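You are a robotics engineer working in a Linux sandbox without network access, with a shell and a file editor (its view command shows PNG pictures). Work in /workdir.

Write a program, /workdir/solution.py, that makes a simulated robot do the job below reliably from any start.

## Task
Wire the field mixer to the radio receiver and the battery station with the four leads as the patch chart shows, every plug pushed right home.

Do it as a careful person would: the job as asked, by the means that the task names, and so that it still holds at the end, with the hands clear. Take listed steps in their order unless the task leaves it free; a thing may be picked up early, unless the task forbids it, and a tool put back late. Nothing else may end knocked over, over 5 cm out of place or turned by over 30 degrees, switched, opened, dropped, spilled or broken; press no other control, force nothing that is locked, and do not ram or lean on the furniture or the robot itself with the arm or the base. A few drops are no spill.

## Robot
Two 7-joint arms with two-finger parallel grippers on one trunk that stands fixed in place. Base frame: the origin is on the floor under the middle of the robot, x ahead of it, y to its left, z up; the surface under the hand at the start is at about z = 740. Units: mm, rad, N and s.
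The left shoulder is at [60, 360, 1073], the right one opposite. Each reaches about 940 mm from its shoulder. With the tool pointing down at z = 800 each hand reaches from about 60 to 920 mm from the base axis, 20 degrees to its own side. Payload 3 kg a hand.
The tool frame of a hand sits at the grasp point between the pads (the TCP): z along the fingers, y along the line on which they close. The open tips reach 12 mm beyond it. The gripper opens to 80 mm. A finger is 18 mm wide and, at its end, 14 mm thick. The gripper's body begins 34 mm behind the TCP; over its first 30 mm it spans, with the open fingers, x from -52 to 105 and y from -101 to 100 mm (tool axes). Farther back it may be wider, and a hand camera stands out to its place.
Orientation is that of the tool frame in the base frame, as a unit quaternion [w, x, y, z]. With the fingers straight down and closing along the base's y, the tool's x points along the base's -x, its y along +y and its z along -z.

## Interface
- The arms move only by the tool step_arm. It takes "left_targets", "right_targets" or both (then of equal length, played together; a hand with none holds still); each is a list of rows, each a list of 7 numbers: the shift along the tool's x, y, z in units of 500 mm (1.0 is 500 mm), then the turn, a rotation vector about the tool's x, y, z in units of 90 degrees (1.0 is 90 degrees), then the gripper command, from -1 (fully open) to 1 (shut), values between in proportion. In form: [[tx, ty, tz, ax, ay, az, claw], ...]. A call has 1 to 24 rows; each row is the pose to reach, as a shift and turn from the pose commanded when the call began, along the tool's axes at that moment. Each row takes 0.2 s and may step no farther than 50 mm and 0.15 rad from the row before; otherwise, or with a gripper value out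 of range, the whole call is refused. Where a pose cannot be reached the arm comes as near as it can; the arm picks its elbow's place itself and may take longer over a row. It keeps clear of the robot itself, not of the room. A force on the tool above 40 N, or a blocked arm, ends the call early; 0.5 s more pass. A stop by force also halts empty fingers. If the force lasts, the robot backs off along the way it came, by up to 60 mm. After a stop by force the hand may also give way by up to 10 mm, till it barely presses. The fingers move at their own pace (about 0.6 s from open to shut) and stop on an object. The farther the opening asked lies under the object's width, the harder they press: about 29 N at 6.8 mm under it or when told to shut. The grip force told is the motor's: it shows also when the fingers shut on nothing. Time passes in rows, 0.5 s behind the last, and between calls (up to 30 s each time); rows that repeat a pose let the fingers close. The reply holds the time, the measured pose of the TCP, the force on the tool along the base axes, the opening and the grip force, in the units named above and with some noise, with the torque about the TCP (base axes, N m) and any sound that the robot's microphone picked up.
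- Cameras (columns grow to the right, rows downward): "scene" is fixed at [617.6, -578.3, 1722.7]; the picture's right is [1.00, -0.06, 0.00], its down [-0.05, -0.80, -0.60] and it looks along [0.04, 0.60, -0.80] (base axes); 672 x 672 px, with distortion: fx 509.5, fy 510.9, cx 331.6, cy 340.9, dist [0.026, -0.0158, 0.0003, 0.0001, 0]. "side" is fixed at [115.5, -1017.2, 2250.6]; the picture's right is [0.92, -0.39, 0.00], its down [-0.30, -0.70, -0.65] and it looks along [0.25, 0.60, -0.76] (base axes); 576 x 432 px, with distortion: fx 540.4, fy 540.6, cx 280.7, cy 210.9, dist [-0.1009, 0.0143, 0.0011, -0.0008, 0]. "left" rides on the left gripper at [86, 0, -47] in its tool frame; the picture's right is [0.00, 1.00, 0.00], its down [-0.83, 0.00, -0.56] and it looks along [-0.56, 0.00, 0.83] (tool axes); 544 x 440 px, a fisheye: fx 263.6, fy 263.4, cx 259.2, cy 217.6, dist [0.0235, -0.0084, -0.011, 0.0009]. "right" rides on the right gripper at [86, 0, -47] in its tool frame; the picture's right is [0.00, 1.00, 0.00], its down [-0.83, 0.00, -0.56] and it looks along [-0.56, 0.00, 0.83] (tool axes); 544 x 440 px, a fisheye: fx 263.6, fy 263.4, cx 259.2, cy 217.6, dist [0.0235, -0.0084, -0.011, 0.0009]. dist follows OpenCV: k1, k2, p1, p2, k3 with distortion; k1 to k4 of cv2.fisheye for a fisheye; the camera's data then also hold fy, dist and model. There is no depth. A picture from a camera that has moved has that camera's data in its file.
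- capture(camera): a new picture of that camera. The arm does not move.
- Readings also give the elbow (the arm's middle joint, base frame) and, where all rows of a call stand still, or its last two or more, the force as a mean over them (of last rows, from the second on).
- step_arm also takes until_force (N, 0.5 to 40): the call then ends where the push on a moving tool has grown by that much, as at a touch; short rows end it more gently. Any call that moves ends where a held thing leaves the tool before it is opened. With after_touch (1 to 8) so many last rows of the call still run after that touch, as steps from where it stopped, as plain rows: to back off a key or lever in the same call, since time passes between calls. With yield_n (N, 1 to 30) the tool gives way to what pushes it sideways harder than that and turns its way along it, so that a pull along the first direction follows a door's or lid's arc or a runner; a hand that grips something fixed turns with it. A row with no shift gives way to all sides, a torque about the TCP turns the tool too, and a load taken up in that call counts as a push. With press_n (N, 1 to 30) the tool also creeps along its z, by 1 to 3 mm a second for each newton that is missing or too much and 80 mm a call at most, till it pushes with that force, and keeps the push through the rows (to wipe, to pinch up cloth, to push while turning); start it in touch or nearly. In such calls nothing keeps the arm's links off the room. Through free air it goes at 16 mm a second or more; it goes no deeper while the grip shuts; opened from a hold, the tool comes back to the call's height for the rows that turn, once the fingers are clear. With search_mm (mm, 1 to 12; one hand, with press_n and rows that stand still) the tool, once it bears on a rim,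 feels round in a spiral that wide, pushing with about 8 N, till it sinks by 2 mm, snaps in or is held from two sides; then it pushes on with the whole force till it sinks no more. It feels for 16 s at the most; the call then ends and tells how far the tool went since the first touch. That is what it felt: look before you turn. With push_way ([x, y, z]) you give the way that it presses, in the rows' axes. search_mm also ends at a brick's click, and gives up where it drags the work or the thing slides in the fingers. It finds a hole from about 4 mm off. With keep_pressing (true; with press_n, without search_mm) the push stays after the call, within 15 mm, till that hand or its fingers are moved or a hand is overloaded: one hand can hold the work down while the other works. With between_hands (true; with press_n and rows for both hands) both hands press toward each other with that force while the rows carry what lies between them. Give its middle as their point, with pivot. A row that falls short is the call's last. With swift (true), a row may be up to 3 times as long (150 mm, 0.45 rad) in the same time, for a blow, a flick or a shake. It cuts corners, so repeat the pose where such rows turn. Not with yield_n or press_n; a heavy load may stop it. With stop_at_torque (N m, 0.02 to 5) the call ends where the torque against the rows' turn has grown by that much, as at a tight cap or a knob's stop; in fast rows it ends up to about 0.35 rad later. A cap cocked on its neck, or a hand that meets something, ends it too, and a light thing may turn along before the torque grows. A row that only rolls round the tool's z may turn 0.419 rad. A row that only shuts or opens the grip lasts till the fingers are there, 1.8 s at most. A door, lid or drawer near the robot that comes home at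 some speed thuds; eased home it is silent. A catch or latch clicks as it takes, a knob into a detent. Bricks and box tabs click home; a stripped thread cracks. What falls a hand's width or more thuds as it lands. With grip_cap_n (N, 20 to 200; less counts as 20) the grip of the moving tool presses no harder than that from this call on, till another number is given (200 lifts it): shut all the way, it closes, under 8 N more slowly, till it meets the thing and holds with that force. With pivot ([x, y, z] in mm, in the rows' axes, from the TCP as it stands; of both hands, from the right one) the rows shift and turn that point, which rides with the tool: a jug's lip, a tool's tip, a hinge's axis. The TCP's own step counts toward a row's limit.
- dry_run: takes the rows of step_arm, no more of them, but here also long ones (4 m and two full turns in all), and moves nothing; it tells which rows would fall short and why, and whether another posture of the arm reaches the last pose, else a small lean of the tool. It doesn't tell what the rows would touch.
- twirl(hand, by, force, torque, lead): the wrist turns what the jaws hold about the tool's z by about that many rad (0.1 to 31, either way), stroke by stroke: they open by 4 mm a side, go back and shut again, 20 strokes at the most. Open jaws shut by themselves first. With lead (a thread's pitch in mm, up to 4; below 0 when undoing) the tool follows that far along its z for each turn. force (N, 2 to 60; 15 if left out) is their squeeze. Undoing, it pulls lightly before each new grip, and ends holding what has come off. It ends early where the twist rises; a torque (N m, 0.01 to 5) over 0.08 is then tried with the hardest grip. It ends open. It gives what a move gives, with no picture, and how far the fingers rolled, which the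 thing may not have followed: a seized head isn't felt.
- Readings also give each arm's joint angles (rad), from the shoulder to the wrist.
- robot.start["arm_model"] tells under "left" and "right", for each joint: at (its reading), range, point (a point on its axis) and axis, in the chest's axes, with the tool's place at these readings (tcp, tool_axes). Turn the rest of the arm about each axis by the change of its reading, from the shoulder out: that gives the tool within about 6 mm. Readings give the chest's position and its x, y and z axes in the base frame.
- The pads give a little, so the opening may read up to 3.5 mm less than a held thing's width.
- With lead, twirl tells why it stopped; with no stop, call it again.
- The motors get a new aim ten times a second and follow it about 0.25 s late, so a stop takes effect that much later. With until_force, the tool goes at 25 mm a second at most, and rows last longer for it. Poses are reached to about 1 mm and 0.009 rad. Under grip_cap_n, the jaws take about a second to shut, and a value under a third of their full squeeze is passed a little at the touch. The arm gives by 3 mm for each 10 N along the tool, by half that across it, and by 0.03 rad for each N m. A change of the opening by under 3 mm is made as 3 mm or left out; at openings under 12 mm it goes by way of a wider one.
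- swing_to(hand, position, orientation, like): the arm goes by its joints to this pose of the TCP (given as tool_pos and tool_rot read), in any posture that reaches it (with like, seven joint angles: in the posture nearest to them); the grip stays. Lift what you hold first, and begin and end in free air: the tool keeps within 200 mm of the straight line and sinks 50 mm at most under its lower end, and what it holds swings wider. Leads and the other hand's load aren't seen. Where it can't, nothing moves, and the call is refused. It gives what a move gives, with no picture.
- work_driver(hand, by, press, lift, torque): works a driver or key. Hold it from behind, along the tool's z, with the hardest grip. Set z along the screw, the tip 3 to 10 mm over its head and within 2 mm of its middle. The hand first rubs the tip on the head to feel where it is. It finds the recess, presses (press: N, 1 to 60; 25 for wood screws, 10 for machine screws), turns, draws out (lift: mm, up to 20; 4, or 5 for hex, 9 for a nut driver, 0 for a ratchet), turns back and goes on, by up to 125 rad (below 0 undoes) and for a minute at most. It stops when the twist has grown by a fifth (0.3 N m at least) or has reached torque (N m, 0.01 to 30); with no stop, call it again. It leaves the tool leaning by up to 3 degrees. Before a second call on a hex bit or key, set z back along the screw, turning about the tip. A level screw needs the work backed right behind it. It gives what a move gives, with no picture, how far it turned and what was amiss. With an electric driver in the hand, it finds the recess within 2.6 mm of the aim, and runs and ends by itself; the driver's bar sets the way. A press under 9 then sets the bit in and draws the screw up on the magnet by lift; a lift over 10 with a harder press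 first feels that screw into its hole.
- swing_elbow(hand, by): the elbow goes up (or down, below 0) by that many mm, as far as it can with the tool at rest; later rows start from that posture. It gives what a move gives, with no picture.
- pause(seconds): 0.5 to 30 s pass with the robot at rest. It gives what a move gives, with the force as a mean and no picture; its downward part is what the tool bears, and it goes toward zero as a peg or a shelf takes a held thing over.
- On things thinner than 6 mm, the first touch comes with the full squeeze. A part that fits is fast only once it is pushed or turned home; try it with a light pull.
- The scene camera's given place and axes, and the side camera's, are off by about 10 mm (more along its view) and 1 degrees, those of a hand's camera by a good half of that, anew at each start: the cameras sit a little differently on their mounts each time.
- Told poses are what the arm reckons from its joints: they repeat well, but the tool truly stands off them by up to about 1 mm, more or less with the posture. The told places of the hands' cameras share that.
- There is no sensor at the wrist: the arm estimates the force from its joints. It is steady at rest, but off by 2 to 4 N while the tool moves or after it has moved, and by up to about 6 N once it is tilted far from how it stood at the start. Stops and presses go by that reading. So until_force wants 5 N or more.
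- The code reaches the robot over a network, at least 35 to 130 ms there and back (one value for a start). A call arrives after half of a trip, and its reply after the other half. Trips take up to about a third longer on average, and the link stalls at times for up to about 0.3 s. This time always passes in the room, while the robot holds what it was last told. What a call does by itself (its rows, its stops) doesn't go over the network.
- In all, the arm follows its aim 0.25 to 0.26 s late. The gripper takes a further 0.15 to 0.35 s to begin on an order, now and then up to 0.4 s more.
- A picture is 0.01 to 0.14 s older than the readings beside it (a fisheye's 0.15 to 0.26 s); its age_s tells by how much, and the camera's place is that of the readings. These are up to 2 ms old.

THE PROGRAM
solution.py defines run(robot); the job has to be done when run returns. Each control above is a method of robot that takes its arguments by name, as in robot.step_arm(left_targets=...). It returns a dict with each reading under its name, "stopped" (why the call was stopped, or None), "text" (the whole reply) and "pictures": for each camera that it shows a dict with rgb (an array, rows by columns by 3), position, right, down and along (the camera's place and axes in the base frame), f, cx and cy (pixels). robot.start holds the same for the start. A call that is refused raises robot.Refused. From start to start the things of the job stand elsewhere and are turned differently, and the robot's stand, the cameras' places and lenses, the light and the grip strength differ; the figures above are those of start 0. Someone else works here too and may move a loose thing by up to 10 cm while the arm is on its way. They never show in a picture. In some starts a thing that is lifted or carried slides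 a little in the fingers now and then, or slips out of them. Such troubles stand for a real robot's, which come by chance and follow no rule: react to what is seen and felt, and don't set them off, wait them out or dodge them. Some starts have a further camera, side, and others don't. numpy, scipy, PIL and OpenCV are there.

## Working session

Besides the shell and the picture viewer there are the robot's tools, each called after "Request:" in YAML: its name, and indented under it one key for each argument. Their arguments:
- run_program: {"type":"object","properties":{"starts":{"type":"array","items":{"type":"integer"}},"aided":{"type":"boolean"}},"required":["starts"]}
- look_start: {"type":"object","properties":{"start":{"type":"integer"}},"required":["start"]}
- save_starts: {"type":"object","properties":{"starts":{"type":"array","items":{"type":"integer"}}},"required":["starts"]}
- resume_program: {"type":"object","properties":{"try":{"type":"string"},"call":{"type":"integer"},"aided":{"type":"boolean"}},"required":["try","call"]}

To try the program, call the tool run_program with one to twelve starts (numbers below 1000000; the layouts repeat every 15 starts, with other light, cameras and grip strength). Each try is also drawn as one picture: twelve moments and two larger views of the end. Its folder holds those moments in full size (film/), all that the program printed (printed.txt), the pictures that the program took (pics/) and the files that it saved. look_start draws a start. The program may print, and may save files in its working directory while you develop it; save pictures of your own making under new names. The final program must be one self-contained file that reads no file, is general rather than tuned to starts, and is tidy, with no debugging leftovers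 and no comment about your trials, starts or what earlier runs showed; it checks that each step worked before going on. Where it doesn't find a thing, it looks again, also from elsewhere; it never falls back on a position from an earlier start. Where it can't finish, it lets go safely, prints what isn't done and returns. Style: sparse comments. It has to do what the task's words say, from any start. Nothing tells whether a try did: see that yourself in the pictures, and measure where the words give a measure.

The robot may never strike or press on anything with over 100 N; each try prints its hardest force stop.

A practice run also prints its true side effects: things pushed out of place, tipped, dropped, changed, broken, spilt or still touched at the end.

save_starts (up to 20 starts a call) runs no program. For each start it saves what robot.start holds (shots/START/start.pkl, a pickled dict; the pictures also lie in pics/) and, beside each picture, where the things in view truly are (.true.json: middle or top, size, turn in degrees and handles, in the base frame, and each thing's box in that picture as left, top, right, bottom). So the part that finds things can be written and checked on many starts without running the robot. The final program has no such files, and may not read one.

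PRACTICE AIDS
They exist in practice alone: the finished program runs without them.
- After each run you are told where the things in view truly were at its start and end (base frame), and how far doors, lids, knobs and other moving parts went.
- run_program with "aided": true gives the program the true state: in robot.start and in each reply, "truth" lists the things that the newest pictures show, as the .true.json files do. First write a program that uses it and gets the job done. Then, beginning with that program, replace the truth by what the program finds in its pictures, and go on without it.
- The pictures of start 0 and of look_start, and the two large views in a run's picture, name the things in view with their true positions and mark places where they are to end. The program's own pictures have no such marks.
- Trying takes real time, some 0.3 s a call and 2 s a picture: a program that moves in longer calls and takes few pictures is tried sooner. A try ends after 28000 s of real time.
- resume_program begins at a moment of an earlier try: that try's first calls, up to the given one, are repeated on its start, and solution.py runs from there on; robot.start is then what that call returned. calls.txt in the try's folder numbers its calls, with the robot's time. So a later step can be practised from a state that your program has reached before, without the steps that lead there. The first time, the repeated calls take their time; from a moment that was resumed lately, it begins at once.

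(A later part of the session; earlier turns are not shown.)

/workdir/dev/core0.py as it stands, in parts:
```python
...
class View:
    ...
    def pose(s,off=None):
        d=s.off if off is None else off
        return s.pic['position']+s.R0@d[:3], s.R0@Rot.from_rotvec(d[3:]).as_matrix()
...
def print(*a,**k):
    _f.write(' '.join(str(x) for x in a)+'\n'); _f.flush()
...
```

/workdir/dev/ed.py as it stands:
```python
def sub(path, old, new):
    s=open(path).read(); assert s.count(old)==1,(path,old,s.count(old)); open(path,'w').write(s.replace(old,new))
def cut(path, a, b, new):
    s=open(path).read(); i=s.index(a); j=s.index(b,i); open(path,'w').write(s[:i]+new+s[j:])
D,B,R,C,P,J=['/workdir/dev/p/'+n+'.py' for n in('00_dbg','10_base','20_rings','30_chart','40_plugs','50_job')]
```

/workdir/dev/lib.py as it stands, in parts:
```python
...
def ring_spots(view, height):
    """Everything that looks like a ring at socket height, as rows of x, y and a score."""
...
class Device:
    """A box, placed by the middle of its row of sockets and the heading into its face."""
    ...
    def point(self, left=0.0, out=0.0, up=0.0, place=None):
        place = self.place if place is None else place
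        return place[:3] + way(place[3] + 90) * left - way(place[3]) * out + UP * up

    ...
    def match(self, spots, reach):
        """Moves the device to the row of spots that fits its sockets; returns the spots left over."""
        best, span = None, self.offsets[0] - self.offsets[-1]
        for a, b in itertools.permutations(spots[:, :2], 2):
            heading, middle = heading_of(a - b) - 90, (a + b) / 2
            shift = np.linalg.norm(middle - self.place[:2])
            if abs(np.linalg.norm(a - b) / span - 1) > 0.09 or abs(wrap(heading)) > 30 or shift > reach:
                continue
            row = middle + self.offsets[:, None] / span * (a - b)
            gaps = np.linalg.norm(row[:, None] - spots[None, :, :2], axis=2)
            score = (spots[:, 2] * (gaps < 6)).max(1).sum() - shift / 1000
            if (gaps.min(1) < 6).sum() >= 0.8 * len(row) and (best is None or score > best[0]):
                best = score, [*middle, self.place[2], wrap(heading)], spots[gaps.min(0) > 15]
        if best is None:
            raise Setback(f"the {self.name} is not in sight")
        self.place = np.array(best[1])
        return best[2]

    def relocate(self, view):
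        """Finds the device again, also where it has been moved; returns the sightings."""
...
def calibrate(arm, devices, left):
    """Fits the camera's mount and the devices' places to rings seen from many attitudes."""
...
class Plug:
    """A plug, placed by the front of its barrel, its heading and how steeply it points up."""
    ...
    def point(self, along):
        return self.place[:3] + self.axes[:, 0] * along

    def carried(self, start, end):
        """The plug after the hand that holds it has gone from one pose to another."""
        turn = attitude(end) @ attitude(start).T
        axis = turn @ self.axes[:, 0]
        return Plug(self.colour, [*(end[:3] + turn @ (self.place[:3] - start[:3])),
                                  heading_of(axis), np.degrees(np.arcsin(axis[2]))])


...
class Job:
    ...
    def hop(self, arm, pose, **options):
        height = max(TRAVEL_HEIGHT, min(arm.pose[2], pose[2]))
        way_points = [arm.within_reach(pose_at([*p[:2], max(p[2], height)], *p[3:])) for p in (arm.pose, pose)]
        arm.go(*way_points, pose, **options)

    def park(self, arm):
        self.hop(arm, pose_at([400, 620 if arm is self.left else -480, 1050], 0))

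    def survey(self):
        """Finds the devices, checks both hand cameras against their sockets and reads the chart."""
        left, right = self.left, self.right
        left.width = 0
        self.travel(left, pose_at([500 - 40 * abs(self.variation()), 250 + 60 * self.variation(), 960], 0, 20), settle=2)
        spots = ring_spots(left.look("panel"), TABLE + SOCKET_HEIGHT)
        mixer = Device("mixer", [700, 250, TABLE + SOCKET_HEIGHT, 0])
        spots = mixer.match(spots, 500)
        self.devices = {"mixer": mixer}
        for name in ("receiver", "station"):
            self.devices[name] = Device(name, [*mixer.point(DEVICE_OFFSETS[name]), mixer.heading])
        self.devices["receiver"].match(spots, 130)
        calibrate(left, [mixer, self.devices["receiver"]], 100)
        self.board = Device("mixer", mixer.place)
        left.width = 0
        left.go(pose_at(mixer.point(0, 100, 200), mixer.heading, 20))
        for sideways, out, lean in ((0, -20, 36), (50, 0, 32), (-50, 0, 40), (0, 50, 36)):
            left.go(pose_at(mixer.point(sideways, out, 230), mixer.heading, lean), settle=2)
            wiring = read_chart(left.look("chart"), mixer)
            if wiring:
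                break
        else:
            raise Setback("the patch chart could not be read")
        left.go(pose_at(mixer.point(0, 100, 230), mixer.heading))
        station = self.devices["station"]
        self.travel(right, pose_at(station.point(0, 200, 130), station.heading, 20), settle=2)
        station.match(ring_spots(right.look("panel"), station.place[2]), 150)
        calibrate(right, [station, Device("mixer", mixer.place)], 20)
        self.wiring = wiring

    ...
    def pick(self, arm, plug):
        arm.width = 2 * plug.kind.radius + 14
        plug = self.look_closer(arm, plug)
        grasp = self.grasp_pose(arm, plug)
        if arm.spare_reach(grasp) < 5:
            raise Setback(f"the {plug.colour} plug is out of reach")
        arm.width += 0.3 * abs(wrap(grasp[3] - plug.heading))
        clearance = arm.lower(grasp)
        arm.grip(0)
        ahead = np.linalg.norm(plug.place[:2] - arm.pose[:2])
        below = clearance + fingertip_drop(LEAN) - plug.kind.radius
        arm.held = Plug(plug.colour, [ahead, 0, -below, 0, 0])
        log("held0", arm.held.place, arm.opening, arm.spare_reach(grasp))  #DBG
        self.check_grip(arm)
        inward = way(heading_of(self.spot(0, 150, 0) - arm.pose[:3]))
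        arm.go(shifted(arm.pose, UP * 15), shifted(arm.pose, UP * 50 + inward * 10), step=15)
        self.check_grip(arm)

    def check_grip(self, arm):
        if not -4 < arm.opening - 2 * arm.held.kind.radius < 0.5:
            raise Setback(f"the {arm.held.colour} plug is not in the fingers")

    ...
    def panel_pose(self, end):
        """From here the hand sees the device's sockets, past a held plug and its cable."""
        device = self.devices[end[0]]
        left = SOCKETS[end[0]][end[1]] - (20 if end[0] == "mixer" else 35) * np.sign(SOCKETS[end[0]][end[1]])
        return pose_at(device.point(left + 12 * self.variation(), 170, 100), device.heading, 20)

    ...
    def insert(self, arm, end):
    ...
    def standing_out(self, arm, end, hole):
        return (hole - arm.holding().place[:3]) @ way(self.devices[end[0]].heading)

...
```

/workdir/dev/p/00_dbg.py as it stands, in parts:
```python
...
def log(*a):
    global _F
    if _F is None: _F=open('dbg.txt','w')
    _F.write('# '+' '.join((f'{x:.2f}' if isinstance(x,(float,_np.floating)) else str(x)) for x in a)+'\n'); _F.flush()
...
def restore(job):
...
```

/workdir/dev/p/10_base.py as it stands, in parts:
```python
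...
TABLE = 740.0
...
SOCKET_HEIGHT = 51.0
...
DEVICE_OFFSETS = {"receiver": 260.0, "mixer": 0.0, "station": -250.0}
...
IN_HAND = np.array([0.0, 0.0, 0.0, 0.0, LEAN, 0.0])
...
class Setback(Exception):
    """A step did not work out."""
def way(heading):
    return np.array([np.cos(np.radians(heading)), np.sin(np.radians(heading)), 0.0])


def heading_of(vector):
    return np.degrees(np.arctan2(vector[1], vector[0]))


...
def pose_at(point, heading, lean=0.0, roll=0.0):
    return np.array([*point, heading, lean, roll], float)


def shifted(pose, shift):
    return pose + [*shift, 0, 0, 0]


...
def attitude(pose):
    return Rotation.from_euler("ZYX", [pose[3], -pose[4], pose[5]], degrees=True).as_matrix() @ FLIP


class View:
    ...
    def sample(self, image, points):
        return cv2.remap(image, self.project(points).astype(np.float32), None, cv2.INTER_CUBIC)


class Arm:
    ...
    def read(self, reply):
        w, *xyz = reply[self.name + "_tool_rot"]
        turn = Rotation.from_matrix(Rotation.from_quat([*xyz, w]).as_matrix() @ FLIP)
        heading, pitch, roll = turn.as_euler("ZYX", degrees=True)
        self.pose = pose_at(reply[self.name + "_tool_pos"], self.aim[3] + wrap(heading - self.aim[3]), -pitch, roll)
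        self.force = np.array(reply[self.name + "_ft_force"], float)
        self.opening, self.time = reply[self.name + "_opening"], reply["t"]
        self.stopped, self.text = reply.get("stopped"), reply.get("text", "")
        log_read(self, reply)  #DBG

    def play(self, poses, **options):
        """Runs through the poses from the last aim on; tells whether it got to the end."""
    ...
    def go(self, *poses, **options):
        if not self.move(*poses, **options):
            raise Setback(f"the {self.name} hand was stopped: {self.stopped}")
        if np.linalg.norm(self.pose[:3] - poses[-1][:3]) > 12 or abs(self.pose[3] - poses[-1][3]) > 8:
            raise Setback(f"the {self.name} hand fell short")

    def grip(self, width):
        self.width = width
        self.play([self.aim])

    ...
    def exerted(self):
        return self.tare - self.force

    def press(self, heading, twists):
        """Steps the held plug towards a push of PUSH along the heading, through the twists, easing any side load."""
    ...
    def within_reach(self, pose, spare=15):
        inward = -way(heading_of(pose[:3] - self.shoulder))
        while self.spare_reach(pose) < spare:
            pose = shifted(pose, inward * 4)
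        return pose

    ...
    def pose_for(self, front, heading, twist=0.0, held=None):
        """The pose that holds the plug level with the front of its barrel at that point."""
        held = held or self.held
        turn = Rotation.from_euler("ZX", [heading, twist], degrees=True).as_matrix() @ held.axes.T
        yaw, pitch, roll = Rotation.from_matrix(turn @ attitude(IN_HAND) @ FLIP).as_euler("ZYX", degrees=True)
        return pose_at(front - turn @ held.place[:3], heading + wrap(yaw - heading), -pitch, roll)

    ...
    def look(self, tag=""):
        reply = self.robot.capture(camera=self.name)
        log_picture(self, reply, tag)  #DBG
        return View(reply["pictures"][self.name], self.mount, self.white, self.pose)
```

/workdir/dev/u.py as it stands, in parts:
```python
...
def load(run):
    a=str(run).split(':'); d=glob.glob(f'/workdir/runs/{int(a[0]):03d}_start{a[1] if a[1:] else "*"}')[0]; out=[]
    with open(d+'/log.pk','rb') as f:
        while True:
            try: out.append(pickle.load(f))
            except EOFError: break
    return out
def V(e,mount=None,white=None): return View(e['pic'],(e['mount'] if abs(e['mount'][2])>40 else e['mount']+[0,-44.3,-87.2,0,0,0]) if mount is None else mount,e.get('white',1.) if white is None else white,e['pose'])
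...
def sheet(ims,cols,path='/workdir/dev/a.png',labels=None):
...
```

```bash
cd /workdir/runs; for s in 35 42 48; do echo == $s; grep -n -m2 -B7 'SETBACK' 031_start$s/dbg.txt | cut -c1-250; done; echo == 40;  grep -B4 -A3 'SETBACK row' 031_start40/dbg.txt | cut -c1-250
```

```text
== 35
573-# push down 5.50 17.29 [-2.   0.1 -0.1]
574-t 572.7 l [621.1  743.9  767.8  -82.29   6.5    0.05] e[-0.72 -5.65 22.79] F[ 1.4 -1.3  0.9] op 28.1 q[-164, -99, 93, 86, 102, 92, -153] 
575-# push down 8 14.79 [-2.3  0.7 -0.6]
576-t 573.8 l [621.6  743.6  791.3  -82.29   6.5    0.05] e[-0.22 -5.95 22.3 ] F[1.7 0.1 0.2] op 28.1 q[-164, -95, 94, 87, 98, 92, -153] 
577-# lower 14.79 [-0.22 -5.95 38.29 -0.   -1.5   0.05] [1.7 0.1 0.2] 
578-t 575.0 l [621.5  743.5  791.4  -82.29   6.5    0.05] e[-0.32 -6.05 22.4 ] F[1.6 0.2 0.5] op 0.0 q[-164, -95, 94, 87, 98, 92, -153] 
579-# held0 [ 16.08   0.   -29.64   0.     0.  ] 0.00 99.94
580:# SETBACK the red plug is not in the fingers
581-# pic 59 setback scene
582-t 576.5 l [621.5  743.5  791.4  -82.29   6.5    0.05] e[-0.32 -6.05 22.4 ] F[1.6 0.2 0.4] op 23.9 q[-164, -95, 94, 87, 98, 92, -153] 
583-t 578.1 l [620.9  743.7  861.2  -82.29   6.5    0.05] e[-0.6  0.2 -0.2] F[-0.3  0.1 -1.9] op 23.9 q[-164, -83, 96, 88, 86, 91, -153] 
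584-# ===== advance ['red', ('receiver', 'A')] call 346
585-t 581.0 l [617.7  766.8  985.2  -30.96  -0.53   0.21] e[  1.57 -16.34 -14.68] F[ 0.9 -1.2  0.7] op 0.0 q[-164, -75, 89, 85, 75, 92, -100] ['left hand out of reach, approached as far as the arm can: row 11 (row 11: joint 1 at its end (1 is at the 
586:# SETBACK the left hand fell short
== 42
394-# push down 3 0.37 [ 0.6  1.2 -6.3]
395-t 408.9 l [504.9  772.9  754.9  -86.59   7.95   0.09] e[ 0.24 -0.25  0.1 ] F[-0.3  0.5  1. ] op 28.1 q[-164, -90, 102, 102, 94, 86, -173] 
396-# lower 0.37 [ 0.24 -0.25  1.67  0.02 -0.05  0.09] [-0.3  0.5  1. ] 
397-t 410.1 l [504.9  772.8  754.9  -86.59   7.95   0.09] e[ 0.24 -0.35  0.1 ] F[-0.1  0.4  1.3] op 12.6 q[-164, -90, 102, 102, 94, 86, -173] 
398-# held0 [21.64  0.   -7.44  0.    0.  ] 12.60 170.45
399-t 411.6 l [505.   763.4  804.7  -86.59   7.95   0.09] e[-0.46  0.58 -0.2 ] F[ 0.3 -0.5 -0.1] op 12.6 q[-161, -84, 100, 105, 88, 87, -172] 
400-t 415.6 l [ 506.2   763.6  1189.6   -87.01    8.03    0.2 ] e[  1.2   0.2 -50.5] F[-1.2  1.5  1. ] op 12.6 q[-164, -39, 93, 83, 42, 101, -154] ['left hand out of reach, approached as far as the arm can: row 16 (row 16: joint 1 at its end (1 is at
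401:# SETBACK the left hand fell short
--
599-# gap blue -0.12 share 0.94 true [-0.4]
600-# dev [684.5  289.66 791.31  -0.4 ] 6 [[685.7, 289.8, -1.0]]
601-# ===== advance ['red', ('receiver', 'A')] call 357
602-t 606.3 l [519.1  719.6  999.7    0.23  -4.7    0.12] e[-0.9 -0.4 -0.4] F[ 0.2 -0.2  1.9] op 0.0 q[-148, -48, 97, 110, 46, 74, -68] 
603-# pic 60 find red left
604-# plugs red [(array([716., 776., 747., -66.]), 0.94), (array([756., 791., 747., -64.]), 0.92)]
605-t 610.5 l [641.6  752.7  974.8  -40.86  -1.85   0.04] e[-75.2  -20.8  159.57] F[ 0.  -0.6  1.3] op 28.1 q[-164, -74, 93, 82, 72, 89, -106] ['left hand out of reach, approached as far as the arm can: row 7 (row 7: joint 1 at its end (1 is at the s
606:# SETBACK the left hand fell short
== 48
544-# gap blue 0.37 share 1.00 true [0.5]
545-# dev [711.22 283.85 790.61  -0.7 ] 6 [[711.7, 283.8, -1.0]]
546-# ===== advance ['red', ('receiver', 'A')] call 325
547-t 552.5 l [ 518.2   719.2  1000.6     0.11   -5.16    0.01] e[-1.8  -0.8   0.97] F[ 0.6  0.5 -0.6] op 0.0 q[-148, -51, 95, 109, 48, 76, -69] 
548-# pic 57 find red left
549-# plugs red [(array([624., 778., 747., -86.]), 0.99), (array([668., 781., 747., -82.]), 0.97)]
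550-t 557.0 l [616.9  769.3  963.4  -78.8   -0.54   0.3 ] e[ -7.6   -5.67 148.63] F[-0.2  1.   0.3] op 28.1 q[-164, -75, 92, 86, 74, 89, -148] ['left hand out of reach, approached as far as the arm can: row 13 (row 13: joint 1 at its end (1 is at the
551:# SETBACK the left hand fell short
552-# pic 58 setback scene
553-# ===== advance ['red', ('receiver', 'A')] call 329
554-t 561.0 l [ 519.5   720.5  1000.1    -0.11   -5.04   -0.01] e[-0.5   0.5   0.47] F[0.4 0.1 1.1] op 0.0 q[-150, -78, 81, 107, 71, 96, -79] 
555-# pic 59 find red left
556-# plugs red [(array([625., 778., 747., -86.]), 1.0), (array([668., 781., 747., -82.]), 0.98)]
557-t 566.1 l [615.8  769.4  962.9  -78.56  -0.34  -0.13] e[ -9.45  -5.46 148.13] F[-0.7 -0.6  0.8] op 28.1 q[-164, -77, 90, 86, 76, 91, -148] ['left hand out of reach, approached as far as the arm can: row 13 (row 13: joint 1 at its end (1 is at the
558:# SETBACK the left hand fell short
== 40
# push twist -2.13 [7.4 1.4 1.3] [ 2.62 -1.81  0.22] False 
t 136.5 r [738.1  -16.7  800.4   -1.81   3.06  19.75] e[-3.11  1.86 -0.19] F[-10.4  -0.3   2.4] op 10.4 q[5, 57, 25, 81, -5, 35, 23] 
# push twist -2.43 [10.1  1.2 -1.6] [ 3.11 -1.86  0.19] False 
# twisted 9 -2.43 True
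# SETBACK row 1 steps farther than a row can; nothing moved
# pic 33 setback scene
t 138.4 r [738.2  -16.8  800.5   -1.81   3.06  19.75] e[-3.01  1.76 -0.09] F[ 1.  -0.3  1.4] op 24.4 q[5, 57, 25, 81, -5, 34, 23] 
t 140.0 r [741.7  -18.7  870.2   -2.28   3.09  19.76] e[ 3.5 -1.9 -0.3] F[ 2.2 -0.5  1.2] op 24.4 q[4, 50, 26, 83, -4, 40, 24] 
```

```bash
cd /workdir/runs; cat > ../dev/q.sh <<'E'
# q.sh dir arm : poses and joints at the larger moves
grep -E "^t [0-9.]+ $2 |=====" /workdir/runs/$1/dbg.txt | python3 -c "
import sys,re
last=None
for l in sys.stdin:
    if '=====' in l: print(l[8:60].strip()); continue
    p=[float(x) for x in re.search(r'\[(.*?)\]',l).group(1).split()]; q=re.search(r'q(\[.*?\])',l).group(1); qq=eval(q)
    if last is None or max(abs(a-b) for a,b in zip(qq[:3],last))>${3:-12}: print('  ',l.split()[1],[round(x) for x in p],q); last=qq[:3]
"
E
bash ../dev/q.sh 031_start48 l; bash ../dev/q.sh 031_start48 r; python - <<'E'
import pickle
s=pickle.load(open('/workdir/shots/0/start.pkl','rb'))
for k,v in s['arm_model']['left'].items(): print(k,v)
print(s['arm_model']['right']['point'],s['arm_model']['right']['axis'])
E
```

```text
   0.0 [447, 483, 1094, 0, 0, 0] [-16, -26, -1, 142, -1, 64, -17]
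survey [] call 0
   6.9 [499, 250, 960, 0, 20, 0] [-9, -12, 25, 157, -1, 15, 17]
   9.6 [570, 384, 901, 0, 8, 0] [-17, 7, 14, 141, -3, 24, -1]
   12.3 [606, 443, 853, -36, 0, 0] [-23, 21, 14, 127, -10, 33, -37]
   15.7 [606, 386, 862, -1, 10, 22] [11, 18, -11, 131, -44, 27, 41]
   18.5 [616, 385, 851, -1, 28, 0] [-4, 23, -7, 138, -44, -11, 35]
   21.3 [606, 385, 862, -1, 10, -22] [-72, 41, 62, 131, -26, 27, 2]
   24.6 [595, 326, 853, 34, 0, 0] [-36, 24, 38, 129, -27, 35, 57]
   29.4 [646, 385, 806, -1, 8, 0] [-41, 37, 35, 121, -45, 27, 28]
   32.1 [608, 285, 990, -1, 20, 0] [-59, 1, 67, 138, -9, 21, 14]
   33.9 [730, 284, 1020, -1, 36, 0] [-37, 20, 42, 118, -51, 15, 44]
   35.8 [609, 285, 1022, -1, 0, 0] [-55, 9, 65, 121, -10, 55, 14]
   38.6 [400, 620, 1051, 0, 0, 0] [-69, -22, 30, 142, 13, 58, -47]
advance ['white', ('station', 'DC')] call 42
advance ['white', ('station', 'DC')] call 85
advance ['white', ('mixer', 'DC')] call 87
   156.9 [457, 287, 814, 96, 0, 0] [-88, -39, 110, 149, 69, 39, 59]
   161.8 [457, 261, 755, 96, 8, 0] [-92, -50, 123, 143, 73, 36, 66]
   172.0 [537, 206, 891, -1, 20, 0] [-93, -18, 120, 146, 43, 8, -12]
   174.7 [622, 185, 788, -1, 8, 0] [-121, -42, 142, 119, 50, 27, -17]
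   191.6 [684, 182, 800, -2, 4, 12] [-116, -57, 129, 102, 43, 44, -6]
   193.7 [684, 186, 800, 0, 5, -12] [-130, -47, 141, 105, 61, 43, -26]
   195.7 [684, 182, 800, -2, 5, 12] [-115, -58, 128, 102, 44, 44, -6]
   197.7 [686, 186, 800, 0, 5, -12] [-129, -48, 140, 105, 62, 43, -27]
   199.7 [687, 182, 800, -2, 5, 12] [-116, -58, 129, 101, 43, 45, -6]
   201.8 [688, 186, 800, 0, 5, -12] [-130, -48, 140, 104, 61, 43, -26]
   203.8 [688, 182, 800, -2, 5, 12] [-116, -58, 129, 101, 43, 45, -6]
   205.8 [688, 186, 800, 0, 5, -12] [-130, -48, 141, 104, 61, 43, -26]
advance ['white', ('mixer', 'DC')] call 125
   211.4 [673, 185, 866, -1, 18, 0] [-113, -42, 130, 116, 55, 27, -19]
advance ['yellow', ('station', 'TC')] call 127
   215.6 [400, 620, 1049, 0, 0, 0] [-81, -26, 41, 142, 19, 59, -53]
advance ['yellow', ('station', 'TC')] call 171
advance ['yellow', ('mixer', 'TC')] call 173
advance ['yellow', ('mixer', 'TC')] call 190
   331.0 [452, 194, 1000, 0, -5, 0] [-53, -43, 71, 140, 44, 70, -11]
   336.8 [455, 218, 815, 87, 0, 0] [-73, -60, 104, 145, 82, 58, 55]
   354.2 [622, 225, 788, 0, 8, 0] [-103, -62, 118, 119, 79, 47, -33]
   369.0 [682, 225, 799, 1, 7, -12] [-116, -60, 121, 108, 83, 55, -37]
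advance ['yellow', ('mixer', 'TC')] call 226
   386.9 [675, 225, 866, -1, 18, 0] [-103, -58, 112, 116, 78, 43, -34]
advance ['blue', ('receiver', 'B')] call 228
   391.2 [520, 721, 999, 0, -5, 0] [-149, -45, 99, 110, 43, 72, -66]
   397.6 [426, 702, 815, -108, 0, 0] [-164, -37, 125, 133, 53, 37, -187]
   399.3 [434, 726, 775, -108, 8, 0] [-164, -58, 118, 120, 69, 60, -196]
   413.0 [437, 715, 1239, -109, 8, 0] [-146, -38, 73, 93, 37, 106, -180]
   418.5 [515, 313, 1238, -1, 8, 0] [-106, -85, 43, 113, 69, 124, -48]
   425.0 [542, 546, 890, -1, 20, 0] [-116, -83, 91, 139, 105, 80, -78]
   429.1 [626, 511, 787, -1, 8, 0] [-125, -83, 104, 117, 97, 70, -64]
   450.0 [682, 510, 798, 1, 8, -12] [-140, -73, 110, 103, 90, 74, -61]
   452.1 [683, 508, 798, -2, 8, 12] [-127, -83, 106, 107, 87, 58, -54]
   454.1 [684, 510, 798, 1, 8, -12] [-140, -73, 110, 102, 90, 74, -61]
advance ['blue', ('receiver', 'B')] call 277
   473.5 [678, 510, 865, -1, 18, 0] [-127, -71, 103, 114, 94, 62, -65]
advance ['blue', ('mixer', 'IN 3')] call 279
   476.8 [444, 314, 999, 0, -5, 0] [-75, -72, 70, 144, 61, 91, -41]
   482.9 [448, 341, 815, -104, 0, 0] [-88, -50, 104, 151, 78, 49, -153]
   484.6 [456, 365, 775, -104, 8, 0] [-104, -50, 113, 146, 84, 53, -164]
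   498.2 [541, 286, 891, -1, 20, 0] [-80, -56, 97, 144, 91, 44, -48]
   500.9 [624, 306, 788, 0, 8, 0] [-108, -66, 114, 120, 85, 52, -44]
   532.8 [685, 305, 798, 1, 8, -12] [-121, -63, 117, 109, 86, 61, -45]
advance ['blue', ('mixer', 'IN 3')] call 323
   548.5 [676, 305, 865, -1, 18, 0] [-107, -61, 109, 118, 86, 48, -45]
advance ['red', ('receiver', 'A')] call 325
   552.5 [518, 719, 1001, 0, -5, 0] [-148, -51, 95, 109, 48, 76, -69]
   557.0 [617, 769, 963, -79, -1, 0] [-164, -75, 92, 86, 74, 89, -148]
advance ['red', ('receiver', 'A')] call 329
   561.0 [520, 720, 1000, 0, -5, 0] [-150, -78, 81, 107, 71, 96, -79]
   566.1 [616, 769, 963, -79, 0, 0] [-164, -77, 90, 86, 76, 91, -148]
advance ['red', ('receiver', 'A')] call 333
   570.1 [520, 719, 1000, 0, -5, 0] [-150, -80, 79, 107, 72, 98, -79]
   574.6 [618, 770, 964, -77, 0, 0] [-164, -77, 90, 86, 77, 91, -147]
advance ['red', ('receiver', 'A')] call 337
   578.6 [520, 719, 1000, 0, -5, 0] [-150, -80, 79, 107, 73, 98, -79]
   583.2 [616, 770, 964, -79, -1, 0] [-164, -78, 89, 86, 78, 91, -149]
advance ['red', ('receiver', 'A')] call 341
   587.2 [520, 719, 1000, 0, -5, 0] [-150, -81, 79, 107, 74, 99, -79]
   592.0 [616, 769, 963, -76, 0, 0] [-164, -77, 89, 86, 77, 91, -146]
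advance ['red', ('receiver', 'A')] call 345
   0.0 [409, -40, 1077, 0, 0, 0] [37, -13, 6, 132, 1, 61, 41]
survey [] call 0
   3.0 [400, -480, 1049, 0, 0, 0] [12, -37, -30, 153, -20, 62, -3]
   42.5 [518, 34, 921, 0, 20, 0] [36, 17, 5, 125, -33, 28, 69]
   47.3 [597, 115, 852, -35, 0, 0] [35, 45, 8, 85, -7, 50, 80]
   50.6 [601, 55, 861, -1, 10, 22] [10, 37, 27, 112, -7, 14, 35]
   53.2 [611, 55, 851, -1, 28, 0] [52, 36, -16, 109, -31, 17, 70]
   59.0 [589, -4, 854, 34, 0, 0] [25, 32, 9, 107, -8, 41, 5]
   61.7 [631, 55, 840, -1, -5, 0] [32, 46, 4, 84, 0, 55, 36]
advance ['white', ('station', 'DC')] call 42
   67.5 [690, -310, 1000, 0, -5, 0] [10, 21, -6, 100, 3, 64, 2]
   74.4 [681, -195, 815, 122, 0, 0] [6, 37, 9, 106, -9, 38, -101]
   89.9 [689, -207, 1240, 121, 8, 0] [-2, 22, 18, 64, 1, 97, -106]
   95.5 [496, 179, 1237, 0, 8, 0] [40, 27, 20, 59, -16, 91, 57]
   102.1 [534, 38, 890, -1, 20, 0] [33, 22, 7, 121, -37, 26, 72]
   106.3 [618, 1, 788, -1, 8, 0] [21, 42, 12, 104, -25, 30, 53]
advance ['white', ('station', 'DC')] call 85
advance ['white', ('mixer', 'DC')] call 87
   145.9 [425, 181, 998, 0, -5, 0] [35, 25, 24, 96, -7, 63, 60]
   150.9 [397, -480, 1047, 0, 0, 0] [-3, -34, -16, 154, -10, 60, -11]
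advance ['white', ('mixer', 'DC')] call 125
advance ['yellow', ('station', 'TC')] call 127
   218.4 [690, -309, 1001, 0, -5, 0] [9, 21, -5, 100, 3, 64, 3]
   223.6 [829, -151, 814, 58, 0, 0] [13, 70, 5, 44, -6, 66, -41]
   239.2 [733, -182, 1240, 59, 8, 0] [5, 26, 12, 59, 0, 89, -43]
   244.7 [462, 198, 1238, 0, 8, 0] [43, 26, 19, 61, -16, 91, 60]
   251.5 [535, 35, 890, 0, 20, 0] [34, 22, 6, 121, -36, 26, 71]
   255.7 [622, 69, 789, -1, 8, 0] [27, 48, 12, 92, -24, 35, 55]
   283.9 [687, 71, 800, 1, 7, -12] [33, 61, 7, 64, -24, 59, 49]
   285.9 [687, 67, 800, -2, 8, 12] [19, 54, 18, 83, -15, 32, 41]
advance ['yellow', ('station', 'TC')] call 171
advance ['yellow', ('mixer', 'TC')] call 173
   295.4 [392, 202, 998, 0, -5, 0] [40, 25, 21, 97, -6, 62, 63]
   302.1 [395, 173, 815, 144, 0, 0] [26, 42, 34, 107, -34, 42, -65]
   317.9 [451, 194, 848, 39, 8, 0] [44, 37, 12, 103, -16, 34, 27]
advance ['yellow', ('mixer', 'TC')] call 190
   327.2 [396, -480, 1050, 0, 0, 0] [0, -35, -19, 154, -12, 60, -9]
advance ['yellow', ('mixer', 'TC')] call 226
advance ['blue', ('receiver', 'B')] call 228
advance ['blue', ('receiver', 'B')] call 277
advance ['blue', ('mixer', 'IN 3')] call 279
advance ['blue', ('mixer', 'IN 3')] call 323
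advance ['red', ('receiver', 'A')] call 325
advance ['red', ('receiver', 'A')] call 329
advance ['red', ('receiver', 'A')] call 333
advance ['red', ('receiver', 'A')] call 337
advance ['red', ('receiver', 'A')] call 341
advance ['red', ('receiver', 'A')] call 345
at [-0.25028, -0.19565, 0.02566, 2.36405, 0.00628, 0.97337, -0.22829]
range [[-2.86234, 2.86234], [-1.72788, 1.72788], [-2.86234, 2.86234], [0.10472, 3.03687], [-2.86234, 2.86234], [-0.57596, 3.12414], [-3.64774, 2.07694]]
point [[60.0, 360.0, 0.0], [60.0, 360.0, 0.0], [0.5, 344.8, 310.0], [79.4, 362.8, 326.0], [433.9, 444.7, 178.2], [433.9, 444.7, 178.2], [519.6, 464.6, 71.2]]
axis [[0.0, 0.0, -1.0], [-0.2476, 0.9689, 0.0], [0.1884, 0.0482, -0.9809], [-0.2232, 0.9748, 0.005], [-0.8053, -0.1872, 0.5626], [-0.2266, 0.974, -0.0002], [0.0, 0.0002, 1.0]]
slides [False, False, False, False, False, False, False]
tcp [519.6, 464.6, -28.8]
tool_axes [[-1.0, -0.0002, 0.0], [-0.0002, 1.0, -0.0002], [0.0, -0.0002, -1.0]]
[[60.0, -360.0, 0.0], [60.0, -360.0, 0.0], [62.5, -358.4, 316.0], [128.3, -308.6, 315.2], [413.3, -92.9, 152.3], [413.3, -92.9, 152.3], [483.4, -39.7, 45.3]] [[0.0, 0.0, 1.0], [-0.5359, 0.8443, 0.0], [0.008, 0.0051, 1.0], [-0.6034, 0.7975, 0.0008], [0.6397, 0.4846, -0.5966], [-0.6039, 0.7971, -0.0001], [0.0, -0.0001, -1.0]]
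```

```bash
cd /workdir/runs; cat > ../dev/tw.py <<'E'
import sys,re
for d in sys.argv[1:]:
    row=[];name=''
    for l in open(f'/workdir/runs/{d}/dbg.txt'):
        if '===== advance' in l: name=re.search(r"\((.*?)\)",l).group(1).replace("'","")
        if l.startswith('# push twist'):
            g=float(l.split()[3]); f=[float(x) for x in re.findall(r'\[(.*?)\]',l)[0].split()]; ld=[float(x) for x in re.findall(r'\[(.*?)\]',l)[1].split()]
            row.append(f"{g:.1f}/{f[0]:.0f}/{ld[0]:.1f}"+('*' if 'True' in l else ''))
        if l.startswith('# twisted'): print(d[-2:],name,' '.join(row)); row=[]
E
python ../dev/tw.py 031_start31 031_start39 031_start35; cd ../dev; python u.py 31:40 0.9 3 0-5
```

```text
31 station, DC 4.8/6/1.2 4.2/7/1.9 3.5/6/1.9 3.0/8/2.4 0.9/5/1.1 -0.6/6/1.1* -1.2/6/1.7 -1.4/12/2.5 -1.5/8/2.1
31 mixer, DC 4.9/5/1.1 3.8/8/1.4 3.6/9/1.6 3.1/8/1.5 3.0/11/2.1 2.7/8/1.6 2.7/8/2.0 2.3/10/2.1 2.2/8/2.1 -0.0/6/0.4 -0.6/6/1.1* -1.6/4/1.2 -2.5/12/2.0 -2.5/8/1.4 -2.4/10/2.0
31 station, TC 4.7/8/1.7 4.3/7/1.9 4.1/6/2.6 1.7/4/1.3 -0.2/4/1.1* -0.3/10/2.6 -0.5/6/2.3 -0.5/10/3.4
31 mixer, TC 5.8/8/2.3 5.4/7/2.6 4.8/12/2.9 2.9/1/0.3 1.5/7/1.4* 0.6/6/1.3 0.4/12/2.3 0.4/8/1.8
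31 receiver, B 10.4/9/1.4 10.0/6/1.4 9.8/8/2.2 8.8/5/1.7 6.7/4/1.0 4.3/3/0.3 2.5/5/0.7 0.7/2/0.2 -1.0/6/0.8* -1.7/5/1.1 -1.9/11/2.4 -2.1/8/2.0
31 mixer, IN 3 11.0/9/2.1 10.4/8/1.9 10.2/7/2.1 9.9/8/2.7 9.9/9/3.3 8.4/6/2.0 7.3/6/2.0 5.7/4/1.6 4.5/4/1.9 2.1/5/1.2 1.1/5/1.7 -1.0/5/1.1* -1.3/9/2.2 -1.5/8/2.2 -1.4/11/3.1
31 receiver, A 10.9/7/1.9 9.8/5/1.8 8.8/6/2.2 6.3/5/0.9 5.0/4/1.0 3.1/4/0.8 1.6/5/1.1 -0.4/1/0.5* -1.6/9/1.8 -1.6/6/1.9 -2.2/9/2.4 -2.1/9/2.6 -2.6/6/2.4 -3.5/8/2.5 -3.6/9/2.9 -4.2/8/2.7 -4.3/9/3.0 -5.1/9/2.4 -5.2/8/2.6 -5.6/8/2.7
31 mixer, IN 1 11.0/6/1.8 8.5/5/0.6 7.2/3/0.6 5.3/4/0.6 3.5/4/0.6 1.2/2/0.1* -0.2/6/1.0 -0.4/9/2.0 -0.5/11/2.2
39 station, DC 6.0/3/0.7 5.0/7/1.8 3.5/6/1.0 3.1/8/1.7 3.0/7/2.1 1.2/5/1.2 -0.7/2/0.7* -1.3/9/2.4 -1.5/9/2.3 -1.6/9/2.5
39 mixer, DC 2.9/8/3.0 2.2/7/3.0 0.2/5/1.9 -1.2/2/2.0* -2.2/10/3.4 -2.3/9/3.3 -2.7/9/3.1
39 station, TC 6.7/7/1.9 5.9/6/2.1 5.4/7/2.6 4.8/9/2.8 4.6/7/2.9 3.9/8/3.1 3.3/9/3.1 2.6/9/2.8 1.4/6/2.0 -0.2/5/1.4* -1.2/5/1.8 -1.7/11/2.6 -1.8/7/2.4 -1.9/12/3.1
39 mixer, TC 5.6/12/3.1 3.7/2/0.8 1.7/5/1.0* 1.2/6/1.9 1.2/7/2.9
39 receiver, B 9.3/6/1.2 8.3/3/1.4 7.7/12/2.6 7.0/5/1.6 7.3/7/3.1 4.4/2/1.1 2.8/5/1.6 0.5/3/0.8 -0.8/5/1.3 -2.7/6/0.8* -3.5/5/1.2 -4.7/7/1.4 -4.5/9/2.3 -4.9/9/2.3
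39 mixer, IN 3 10.9/6/0.9 9.7/7/0.8 9.3/8/1.2 7.5/4/-0.0 6.1/4/0.3 3.9/3/-0.1 2.1/3/0.1 -0.0/-1/-0.0* -1.5/8/1.0 -1.7/8/1.4 -1.8/7/1.9 -2.0/13/2.6
39 receiver, A 10.4/6/0.9 9.5/8/1.0 9.3/6/1.5 8.6/8/1.9 8.1/11/2.1 6.4/4/0.1 5.2/6/0.8 3.7/4/0.2 2.4/3/0.7 -0.3/3/-0.1 -1.5/7/0.6* -2.6/6/0.5 -2.8/13/1.5 -2.9/6/0.5 -2.9/10/1.8
39 mixer, IN 1 11.1/6/1.2 10.2/5/1.5 10.0/10/2.6 9.1/6/1.8 8.5/10/2.4 8.2/5/2.0 7.4/11/2.7 6.8/6/1.9 6.3/12/2.5 6.5/5/1.9 6.0/10/2.9 5.1/5/1.9 4.7/12/2.9 4.1/8/1.9 4.0/12/2.3 3.8/4/1.4 3.5/11/2.9 3.0/4/2.0 2.1/12/2.9 1.9/10/2.2 1.8/10/2.2 1.6/9/2.1
39 mixer, IN 1 11.6/9/1.5 11.1/8/1.2 11.3/8/1.9 10.5/8/1.7 10.5/9/2.3 10.2/10/2.2 10.0/10/2.0 9.8/7/1.8 9.5/11/2.5 8.1/5/0.8 7.2/7/1.2 5.9/5/0.7 4.7/6/1.0 3.4/6/0.9 2.1/7/0.8 1.0/7/0.5 0.4/8/0.8* -0.6/5/0.4 -0.8/10/1.7 -1.0/8/1.6
35 station, DC 4.6/6/1.6 4.0/7/2.2 3.5/8/2.5 3.0/8/2.5 2.5/10/2.5 2.5/10/2.6 2.2/9/2.3 2.0/8/2.3 1.9/8/2.8 -0.3/3/1.4* -2.1/5/1.5 -2.3/11/2.8 -2.5/10/2.4
35 mixer, DC 4.2/6/2.4 3.0/9/2.3 3.0/6/2.4 0.6/3/1.3 -1.5/5/1.1* -1.7/8/2.3 -1.9/12/2.5
35 station, TC 4.9/6/2.1 4.1/9/2.4 3.7/6/2.3 1.9/6/1.7 -0.0/2/0.9* -0.9/8/2.4 -1.2/8/2.6 -1.4/8/2.9 -1.9/10/3.1 -2.2/8/2.7 -2.3/11/3.2
35 mixer, TC 5.6/9/1.9 5.1/7/1.6 5.2/7/2.5 4.5/10/2.6 4.4/8/2.7 2.4/4/1.1 1.2/5/1.6* 0.2/4/2.0 0.2/13/3.7 -0.0/9/2.5
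35 receiver, B 10.4/4/0.5 9.7/7/1.4 9.4/8/2.0 9.1/7/2.3 7.0/1/1.2 4.3/3/1.0 2.2/6/1.0 1.2/3/1.1 -0.9/6/1.3* -1.6/8/1.8 -1.7/7/2.2 -2.4/10/2.4 -2.6/5/2.2 -3.0/12/3.2 -3.3/9/2.3 -3.3/10/2.7
35 mixer, IN 3 9.6/8/2.0 9.0/7/2.1 8.4/7/2.4 6.5/3/1.3 5.1/4/1.8 3.0/4/1.4 1.5/4/1.6 -0.3/3/1.4* -2.0/6/1.7 -2.0/7/2.8 -2.0/12/3.6
```

View /workdir/dev/a.png

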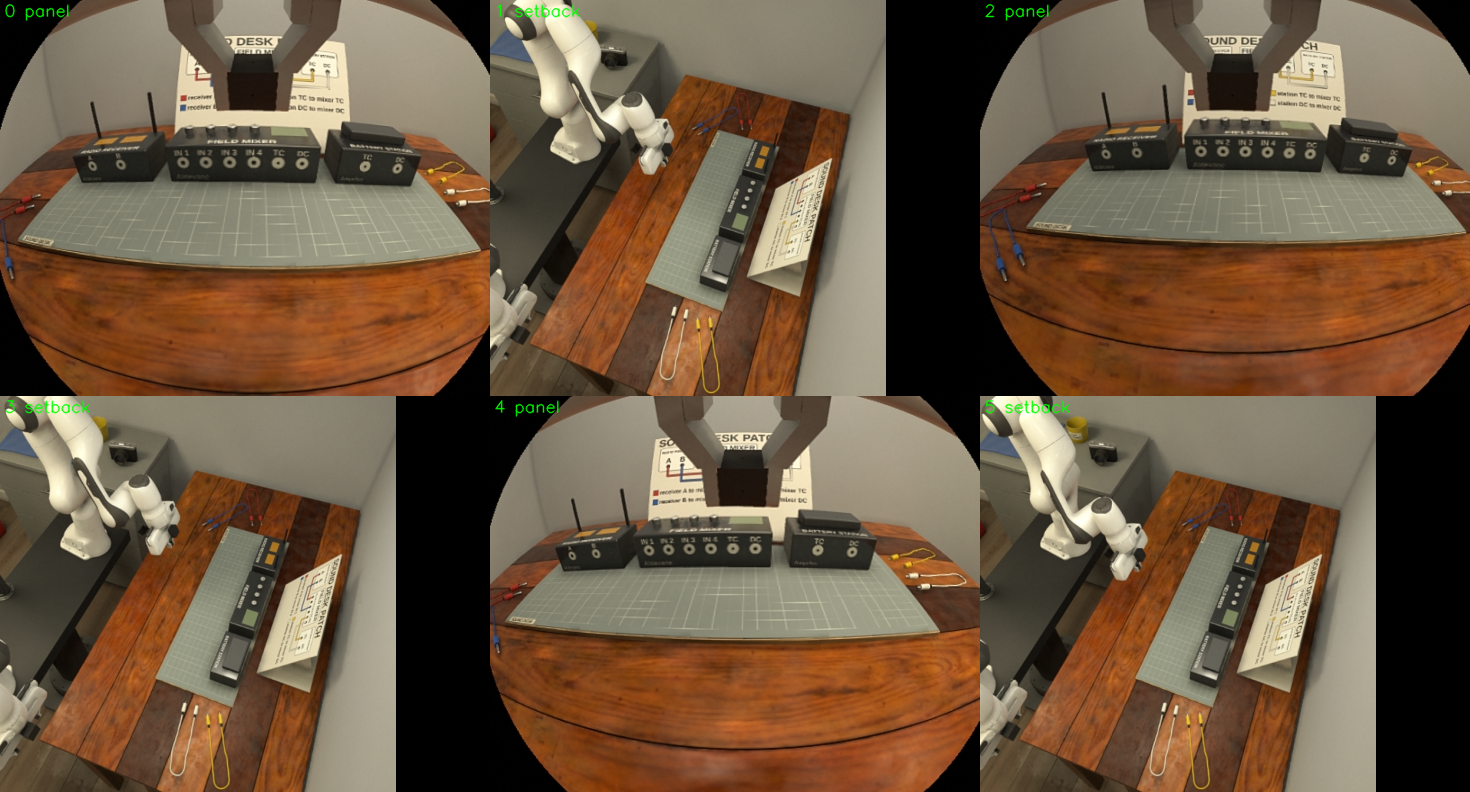

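```bash
cd /workdir/dev; cat > x.py <<'E'
from u import *
L=load('31:31'); e=[x for x in L if x['tag']=='aim' and x['cam']=='left'][-1]; v=V(e); A=attitude(e['pose'])
ims=[]
for x in (9,):
    ys,zs=np.arange(-60,60,.15),np.arange(-50,25,.15)
    P=e['pose'][:3]+x*A[:,0]+ys[None,:,None]*A[:,1]+zs[:,None,None]*A[:,2]
    im=np.ascontiguousarray(np.clip(v.sample(e['pic']['rgb'],P)*1.8,0,255).astype(np.uint8))
    for y in range(-60,60,10): cv2.line(im,(int((y+60)/.15),0),(int((y+60)/.15),999),(0,255,0),1); cv2.putText(im,str(y),(int((y+60)/.15)+2,12),0,.4,(0,255,0))
    for z in range(-50,25,10): cv2.line(im,(0,int((z+50)/.15)),(999,int((z+50)/.15)),(0,255,0),1); cv2.putText(im,str(z),(2,int((z+50)/.15)+24),0,.4,(0,255,255))
    ims.append(im)
sheet(ims,1)
E
python x.py
```

```text
(no output)
```

View /workdir/dev/a.png

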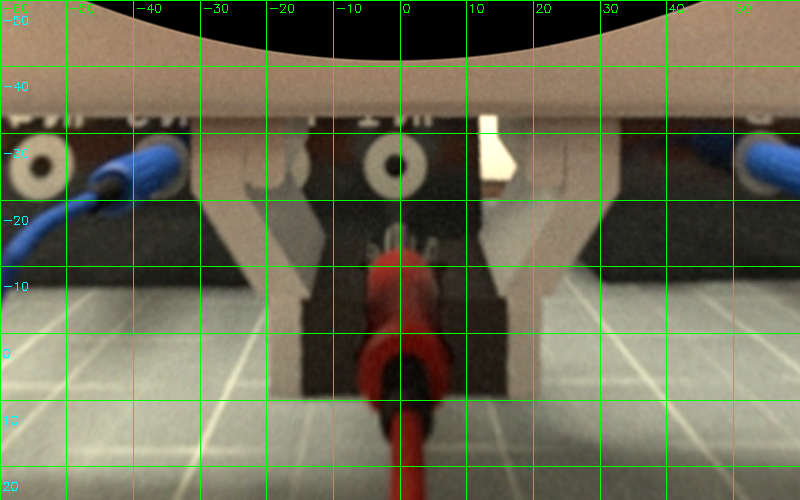

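```bash
cd /workdir/dev; python - <<'E'
from ed import *
sub(B,'''        self.opening, self.time =''','''        self.joints = np.degrees(reply[self.name + "_joint angles"])
        self.opening, self.time =''')
sub(B,'''    def grip(self, width):''','''    def swing(self, pose):
        """Goes to a pose in free air by the joints, with the elbow up; straight moves alone let it wander off."""
        bearing = heading_of(pose[:3] - self.shoulder)
        like = np.radians([-self.side * bearing, 20, 0, 115, 0, 50, self.side * (pose[3] - bearing)])
        turn = np.roll(Rotation.from_matrix(attitude(pose)).as_quat(), 1)
        try:
            reply = self.robot.swing_to(hand=self.name, position=pose[:3].tolist(), orientation=turn.tolist(), like=like.tolist())
        except self.robot.Refused as refusal:  #DBG
            log("swing refused", refusal); return self.go(pose)  #DBG
        except self.robot.Refused:
            return self.go(pose)
        self.aim = pose
        self.read(reply)
        if self.stopped:
            raise Setback(f"the {self.name} hand was stopped: {self.stopped}")

    def grip(self, width):''')
cut(J,'        way_points = [arm.within_reach','    def park','''        start, end = (arm.within_reach(pose_at([*p[:2], max(p[2], height)], *p[3:])) for p in (arm.pose, pose))
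        if np.linalg.norm(start[:3] - arm.pose[:3]) > 15:
            arm.go(start)
        arm.swing(end)
        arm.go(pose, **options)

''')
sub(J,'[400, 620 if arm is self.left else -480, 1050]','[480, 680 if arm is self.left else -500, 1050]')
sub(J,'''        self.check_grip(arm)
        sightings = device.relocate''','''        if abs(arm.joints[2]) > 25:
            arm.swing(self.panel_pose(end))
        self.check_grip(arm)
        sightings = device.relocate''')
sub(J,'''        for name in ("receiver", "station"):
            self.devices[name] = Device(name, [*mixer.point(DEVICE_OFFSETS[name]), mixer.heading])
        self.devices["receiver"].match(spots, 130)
        calibrate(left, [mixer, self.devices["receiver"]], 100)
''','''        for name in ("receiver", "station"):
            self.devices[name] = Device(name, [*mixer.point(DEVICE_OFFSETS[name]), mixer.heading])
        receiver, station = self.devices["receiver"], self.devices["station"]
        left.go(pose_at(receiver.point(-40, 190, 130), receiver.heading, 15), settle=2)
        receiver.match(ring_spots(left.look("panel"), receiver.place[2]), 150)
        calibrate(left, [mixer, receiver], 100)
''')
sub(J,'''        station = self.devices["station"]
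''','')
sub(J,'''        spots = ring_spots(left.look("panel"), TABLE + SOCKET_HEIGHT)
        mixer = Device("mixer", [700, 250, TABLE + SOCKET_HEIGHT, 0])
        spots = mixer.match(spots, 500)
''','''        mixer = Device("mixer", [700, 250, TABLE + SOCKET_HEIGHT, 0])
        mixer.match(ring_spots(left.look("panel"), mixer.place[2]), 500)
''')
sub(R,'fits its sockets; returns the spots left over."""','fits its sockets."""')
sub(R,', spots[gaps.min(0) > 15]','')
sub(R,'''        return best[2]
''','')
E
cat > t_x.py <<'E'
VARIANTS = [(17, 1, 9.0), (8.4, 2, 9.0), (17, 1, 8.0), (17, 1, 10.5), (8.4, 2, 10.5)]
def work_home(self, arm, end, hole):
    global PUSH
    dev = self.devices[end[0]]; inward = way(dev.heading)
    A, n, PUSH = VARIANTS.pop(0); log("-----", A, n, PUSH)
    def gap(): return self.standing_out(arm, end, hole)
    cycle = ([A / 2, A, A / 2, 0, -A / 2, -A, -A / 2, 0] if A > 10 else [A, 0, -A, 0]) * n
    row = []; snapped = 0
    for k in range(14):
        arm.press(dev.heading, cycle)
        row.append(f"{gap():.1f}/{arm.exerted() @ inward:.0f}/{(arm.aim - arm.pose)[:3] @ inward:.1f}" + "*" * ("snap" in arm.text))
        snapped += snapped > 0 or "snap" in arm.text
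        if snapped > 2 or gap() < -4: break
    log("result", " ".join(row), arm.exerted())
    for _ in range(20):
        if gap() > 36: break
        front = arm.held.carried(IN_HAND, arm.aim).place[:3]
        arm.play([arm.pose_for(front - inward * (k + 1) * (0.6 if gap() < 12 else 1.5), dev.heading, t) for k, t in enumerate([8, 0, -8, 0] * 2)])
    PUSH = 10
    arm.go(shifted(arm.pose, -inward * 30))
Job.work_home = work_home
def run(robot):
    job = restore(Job(robot))
    arm = job.left
    arm.width = 0
    arm.held = Plug("red", [20.96, 0, -6.14, 0, 0])
    arm.go(shifted(arm.pose, [-40, 0, 0]), step=10)
    job.park(job.right)
    while VARIANTS:
        job.insert(arm, ("mixer", "IN 1"))
    job.insert = None
    arm.go(job.panel_pose(("mixer", "IN 1")), settle=2); job.devices["mixer"].relocate(arm.look("panel")); log("dev", job.devices["mixer"].place)
E
python build.py debug 14:31 41 t_x.py
```

```text
(no output)
```

Request:
resume_program:
  try: "015_start31"
  call: 66
  aided: true

```text
start 31: the program crashed; ended at 346 s after 130 calls; force stops 1, the hardest at 40 N; side effects: wr red lead a is still touched; picture: runs/032_start31/film.png
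truly, at the start (base frame, mm): red lead middle [669.0, 849.0, 743.0]; red plug middle [667.0, 717.0, 747.0], turned 4.0 degrees; red plug middle [708.0, 722.0, 747.0], turned 8.0 degrees; blue lead middle [572.0, 807.0, 743.0]; blue plug middle [581.0, 667.0, 747.0], turned 4.0 degrees; blue plug middle [628.0, 695.0, 747.0], turned 7.0 degrees; yellow lead middle [882.0, -381.0, 743.0]; yellow plug middle [896.0, -257.0, 746.0], turned 165.0 degrees; yellow plug middle [936.0, -268.0, 746.0], turned 165.0 degrees; white lead middle [790.0, -412.0, 743.0]; white plug middle [724.0, -308.0, 746.0], turned -157.0 degrees; white plug middle [763.0, -292.0, 746.0], turned -157.0 degrees
truly, at the end (base frame, mm): red lead middle [529.0, 286.0, 755.0]; red plug middle [737.0, 310.0, 791.0], turned 83.0 degrees; red plug middle [323.0, 340.0, 747.0], turned -114.0 degrees; blue lead middle [572.0, 807.0, 743.0]; blue plug middle [581.0, 667.0, 747.0], turned 4.0 degrees; blue plug middle [628.0, 695.0, 747.0], turned 7.0 degrees; yellow lead middle [882.0, -381.0, 743.0]; yellow plug middle [896.0, -257.0, 746.0], turned 165.0 degrees; yellow plug middle [936.0, -268.0, 746.0], turned 165.0 degrees; white lead middle [790.0, -412.0, 743.0]; white plug middle [724.0, -308.0, 746.0], turned -157.0 degrees; white plug middle [763.0, -292.0, 746.0], turned -157.0 degrees; work board middle [704.0, 208.0, 745.0], turned -93.0 degrees; field mixer middle [790.0, 206.0, 793.0], turned -94.0 degrees; radio receiver middle [802.0, 459.0, 826.0], turned -93.0 degrees; patch chart middle [1023.0, 240.0, 873.0], turned -89.0 degrees
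Traceback (most recent call last):
  File "solution.py", line 1162, in run
    job.insert(arm, ("mixer", "IN 1"))
    ~~~~~~~~~~^^^^^^^^^^^^^^^^^^^^^^^^
  File "solution.py", line 952, in insert
    self.work_home(arm, end, hole)
    ~~~~~~~~~~~~~~^^^^^^^^^^^^^^^^
  File "solution.py", line 1142, in work_home
    arm.press(dev.heading, cycle)
    ~~~~~~~~~^^^^^^^^^^^^^^^^^^^^
  File "solution.py", line 283, in press
    return self.play(rows + rows[-1:] * 2)
           ~~~~~~~~~^^^^^^^^^^^^^^^^^^^^^^
  File "solution.py", line 204, in play
    reply = self.robot.step_arm(**{self.name + "_targets": np.array(rows).tolist()}, **options)
  File "solution.py", line 39, in g
    def g(*a,**k): _CALLS[0]+=1; return f(*a,**k)
                                        ~^^^^^^^^
Refused: row 1 steps farther than a row can; nothing moved
```

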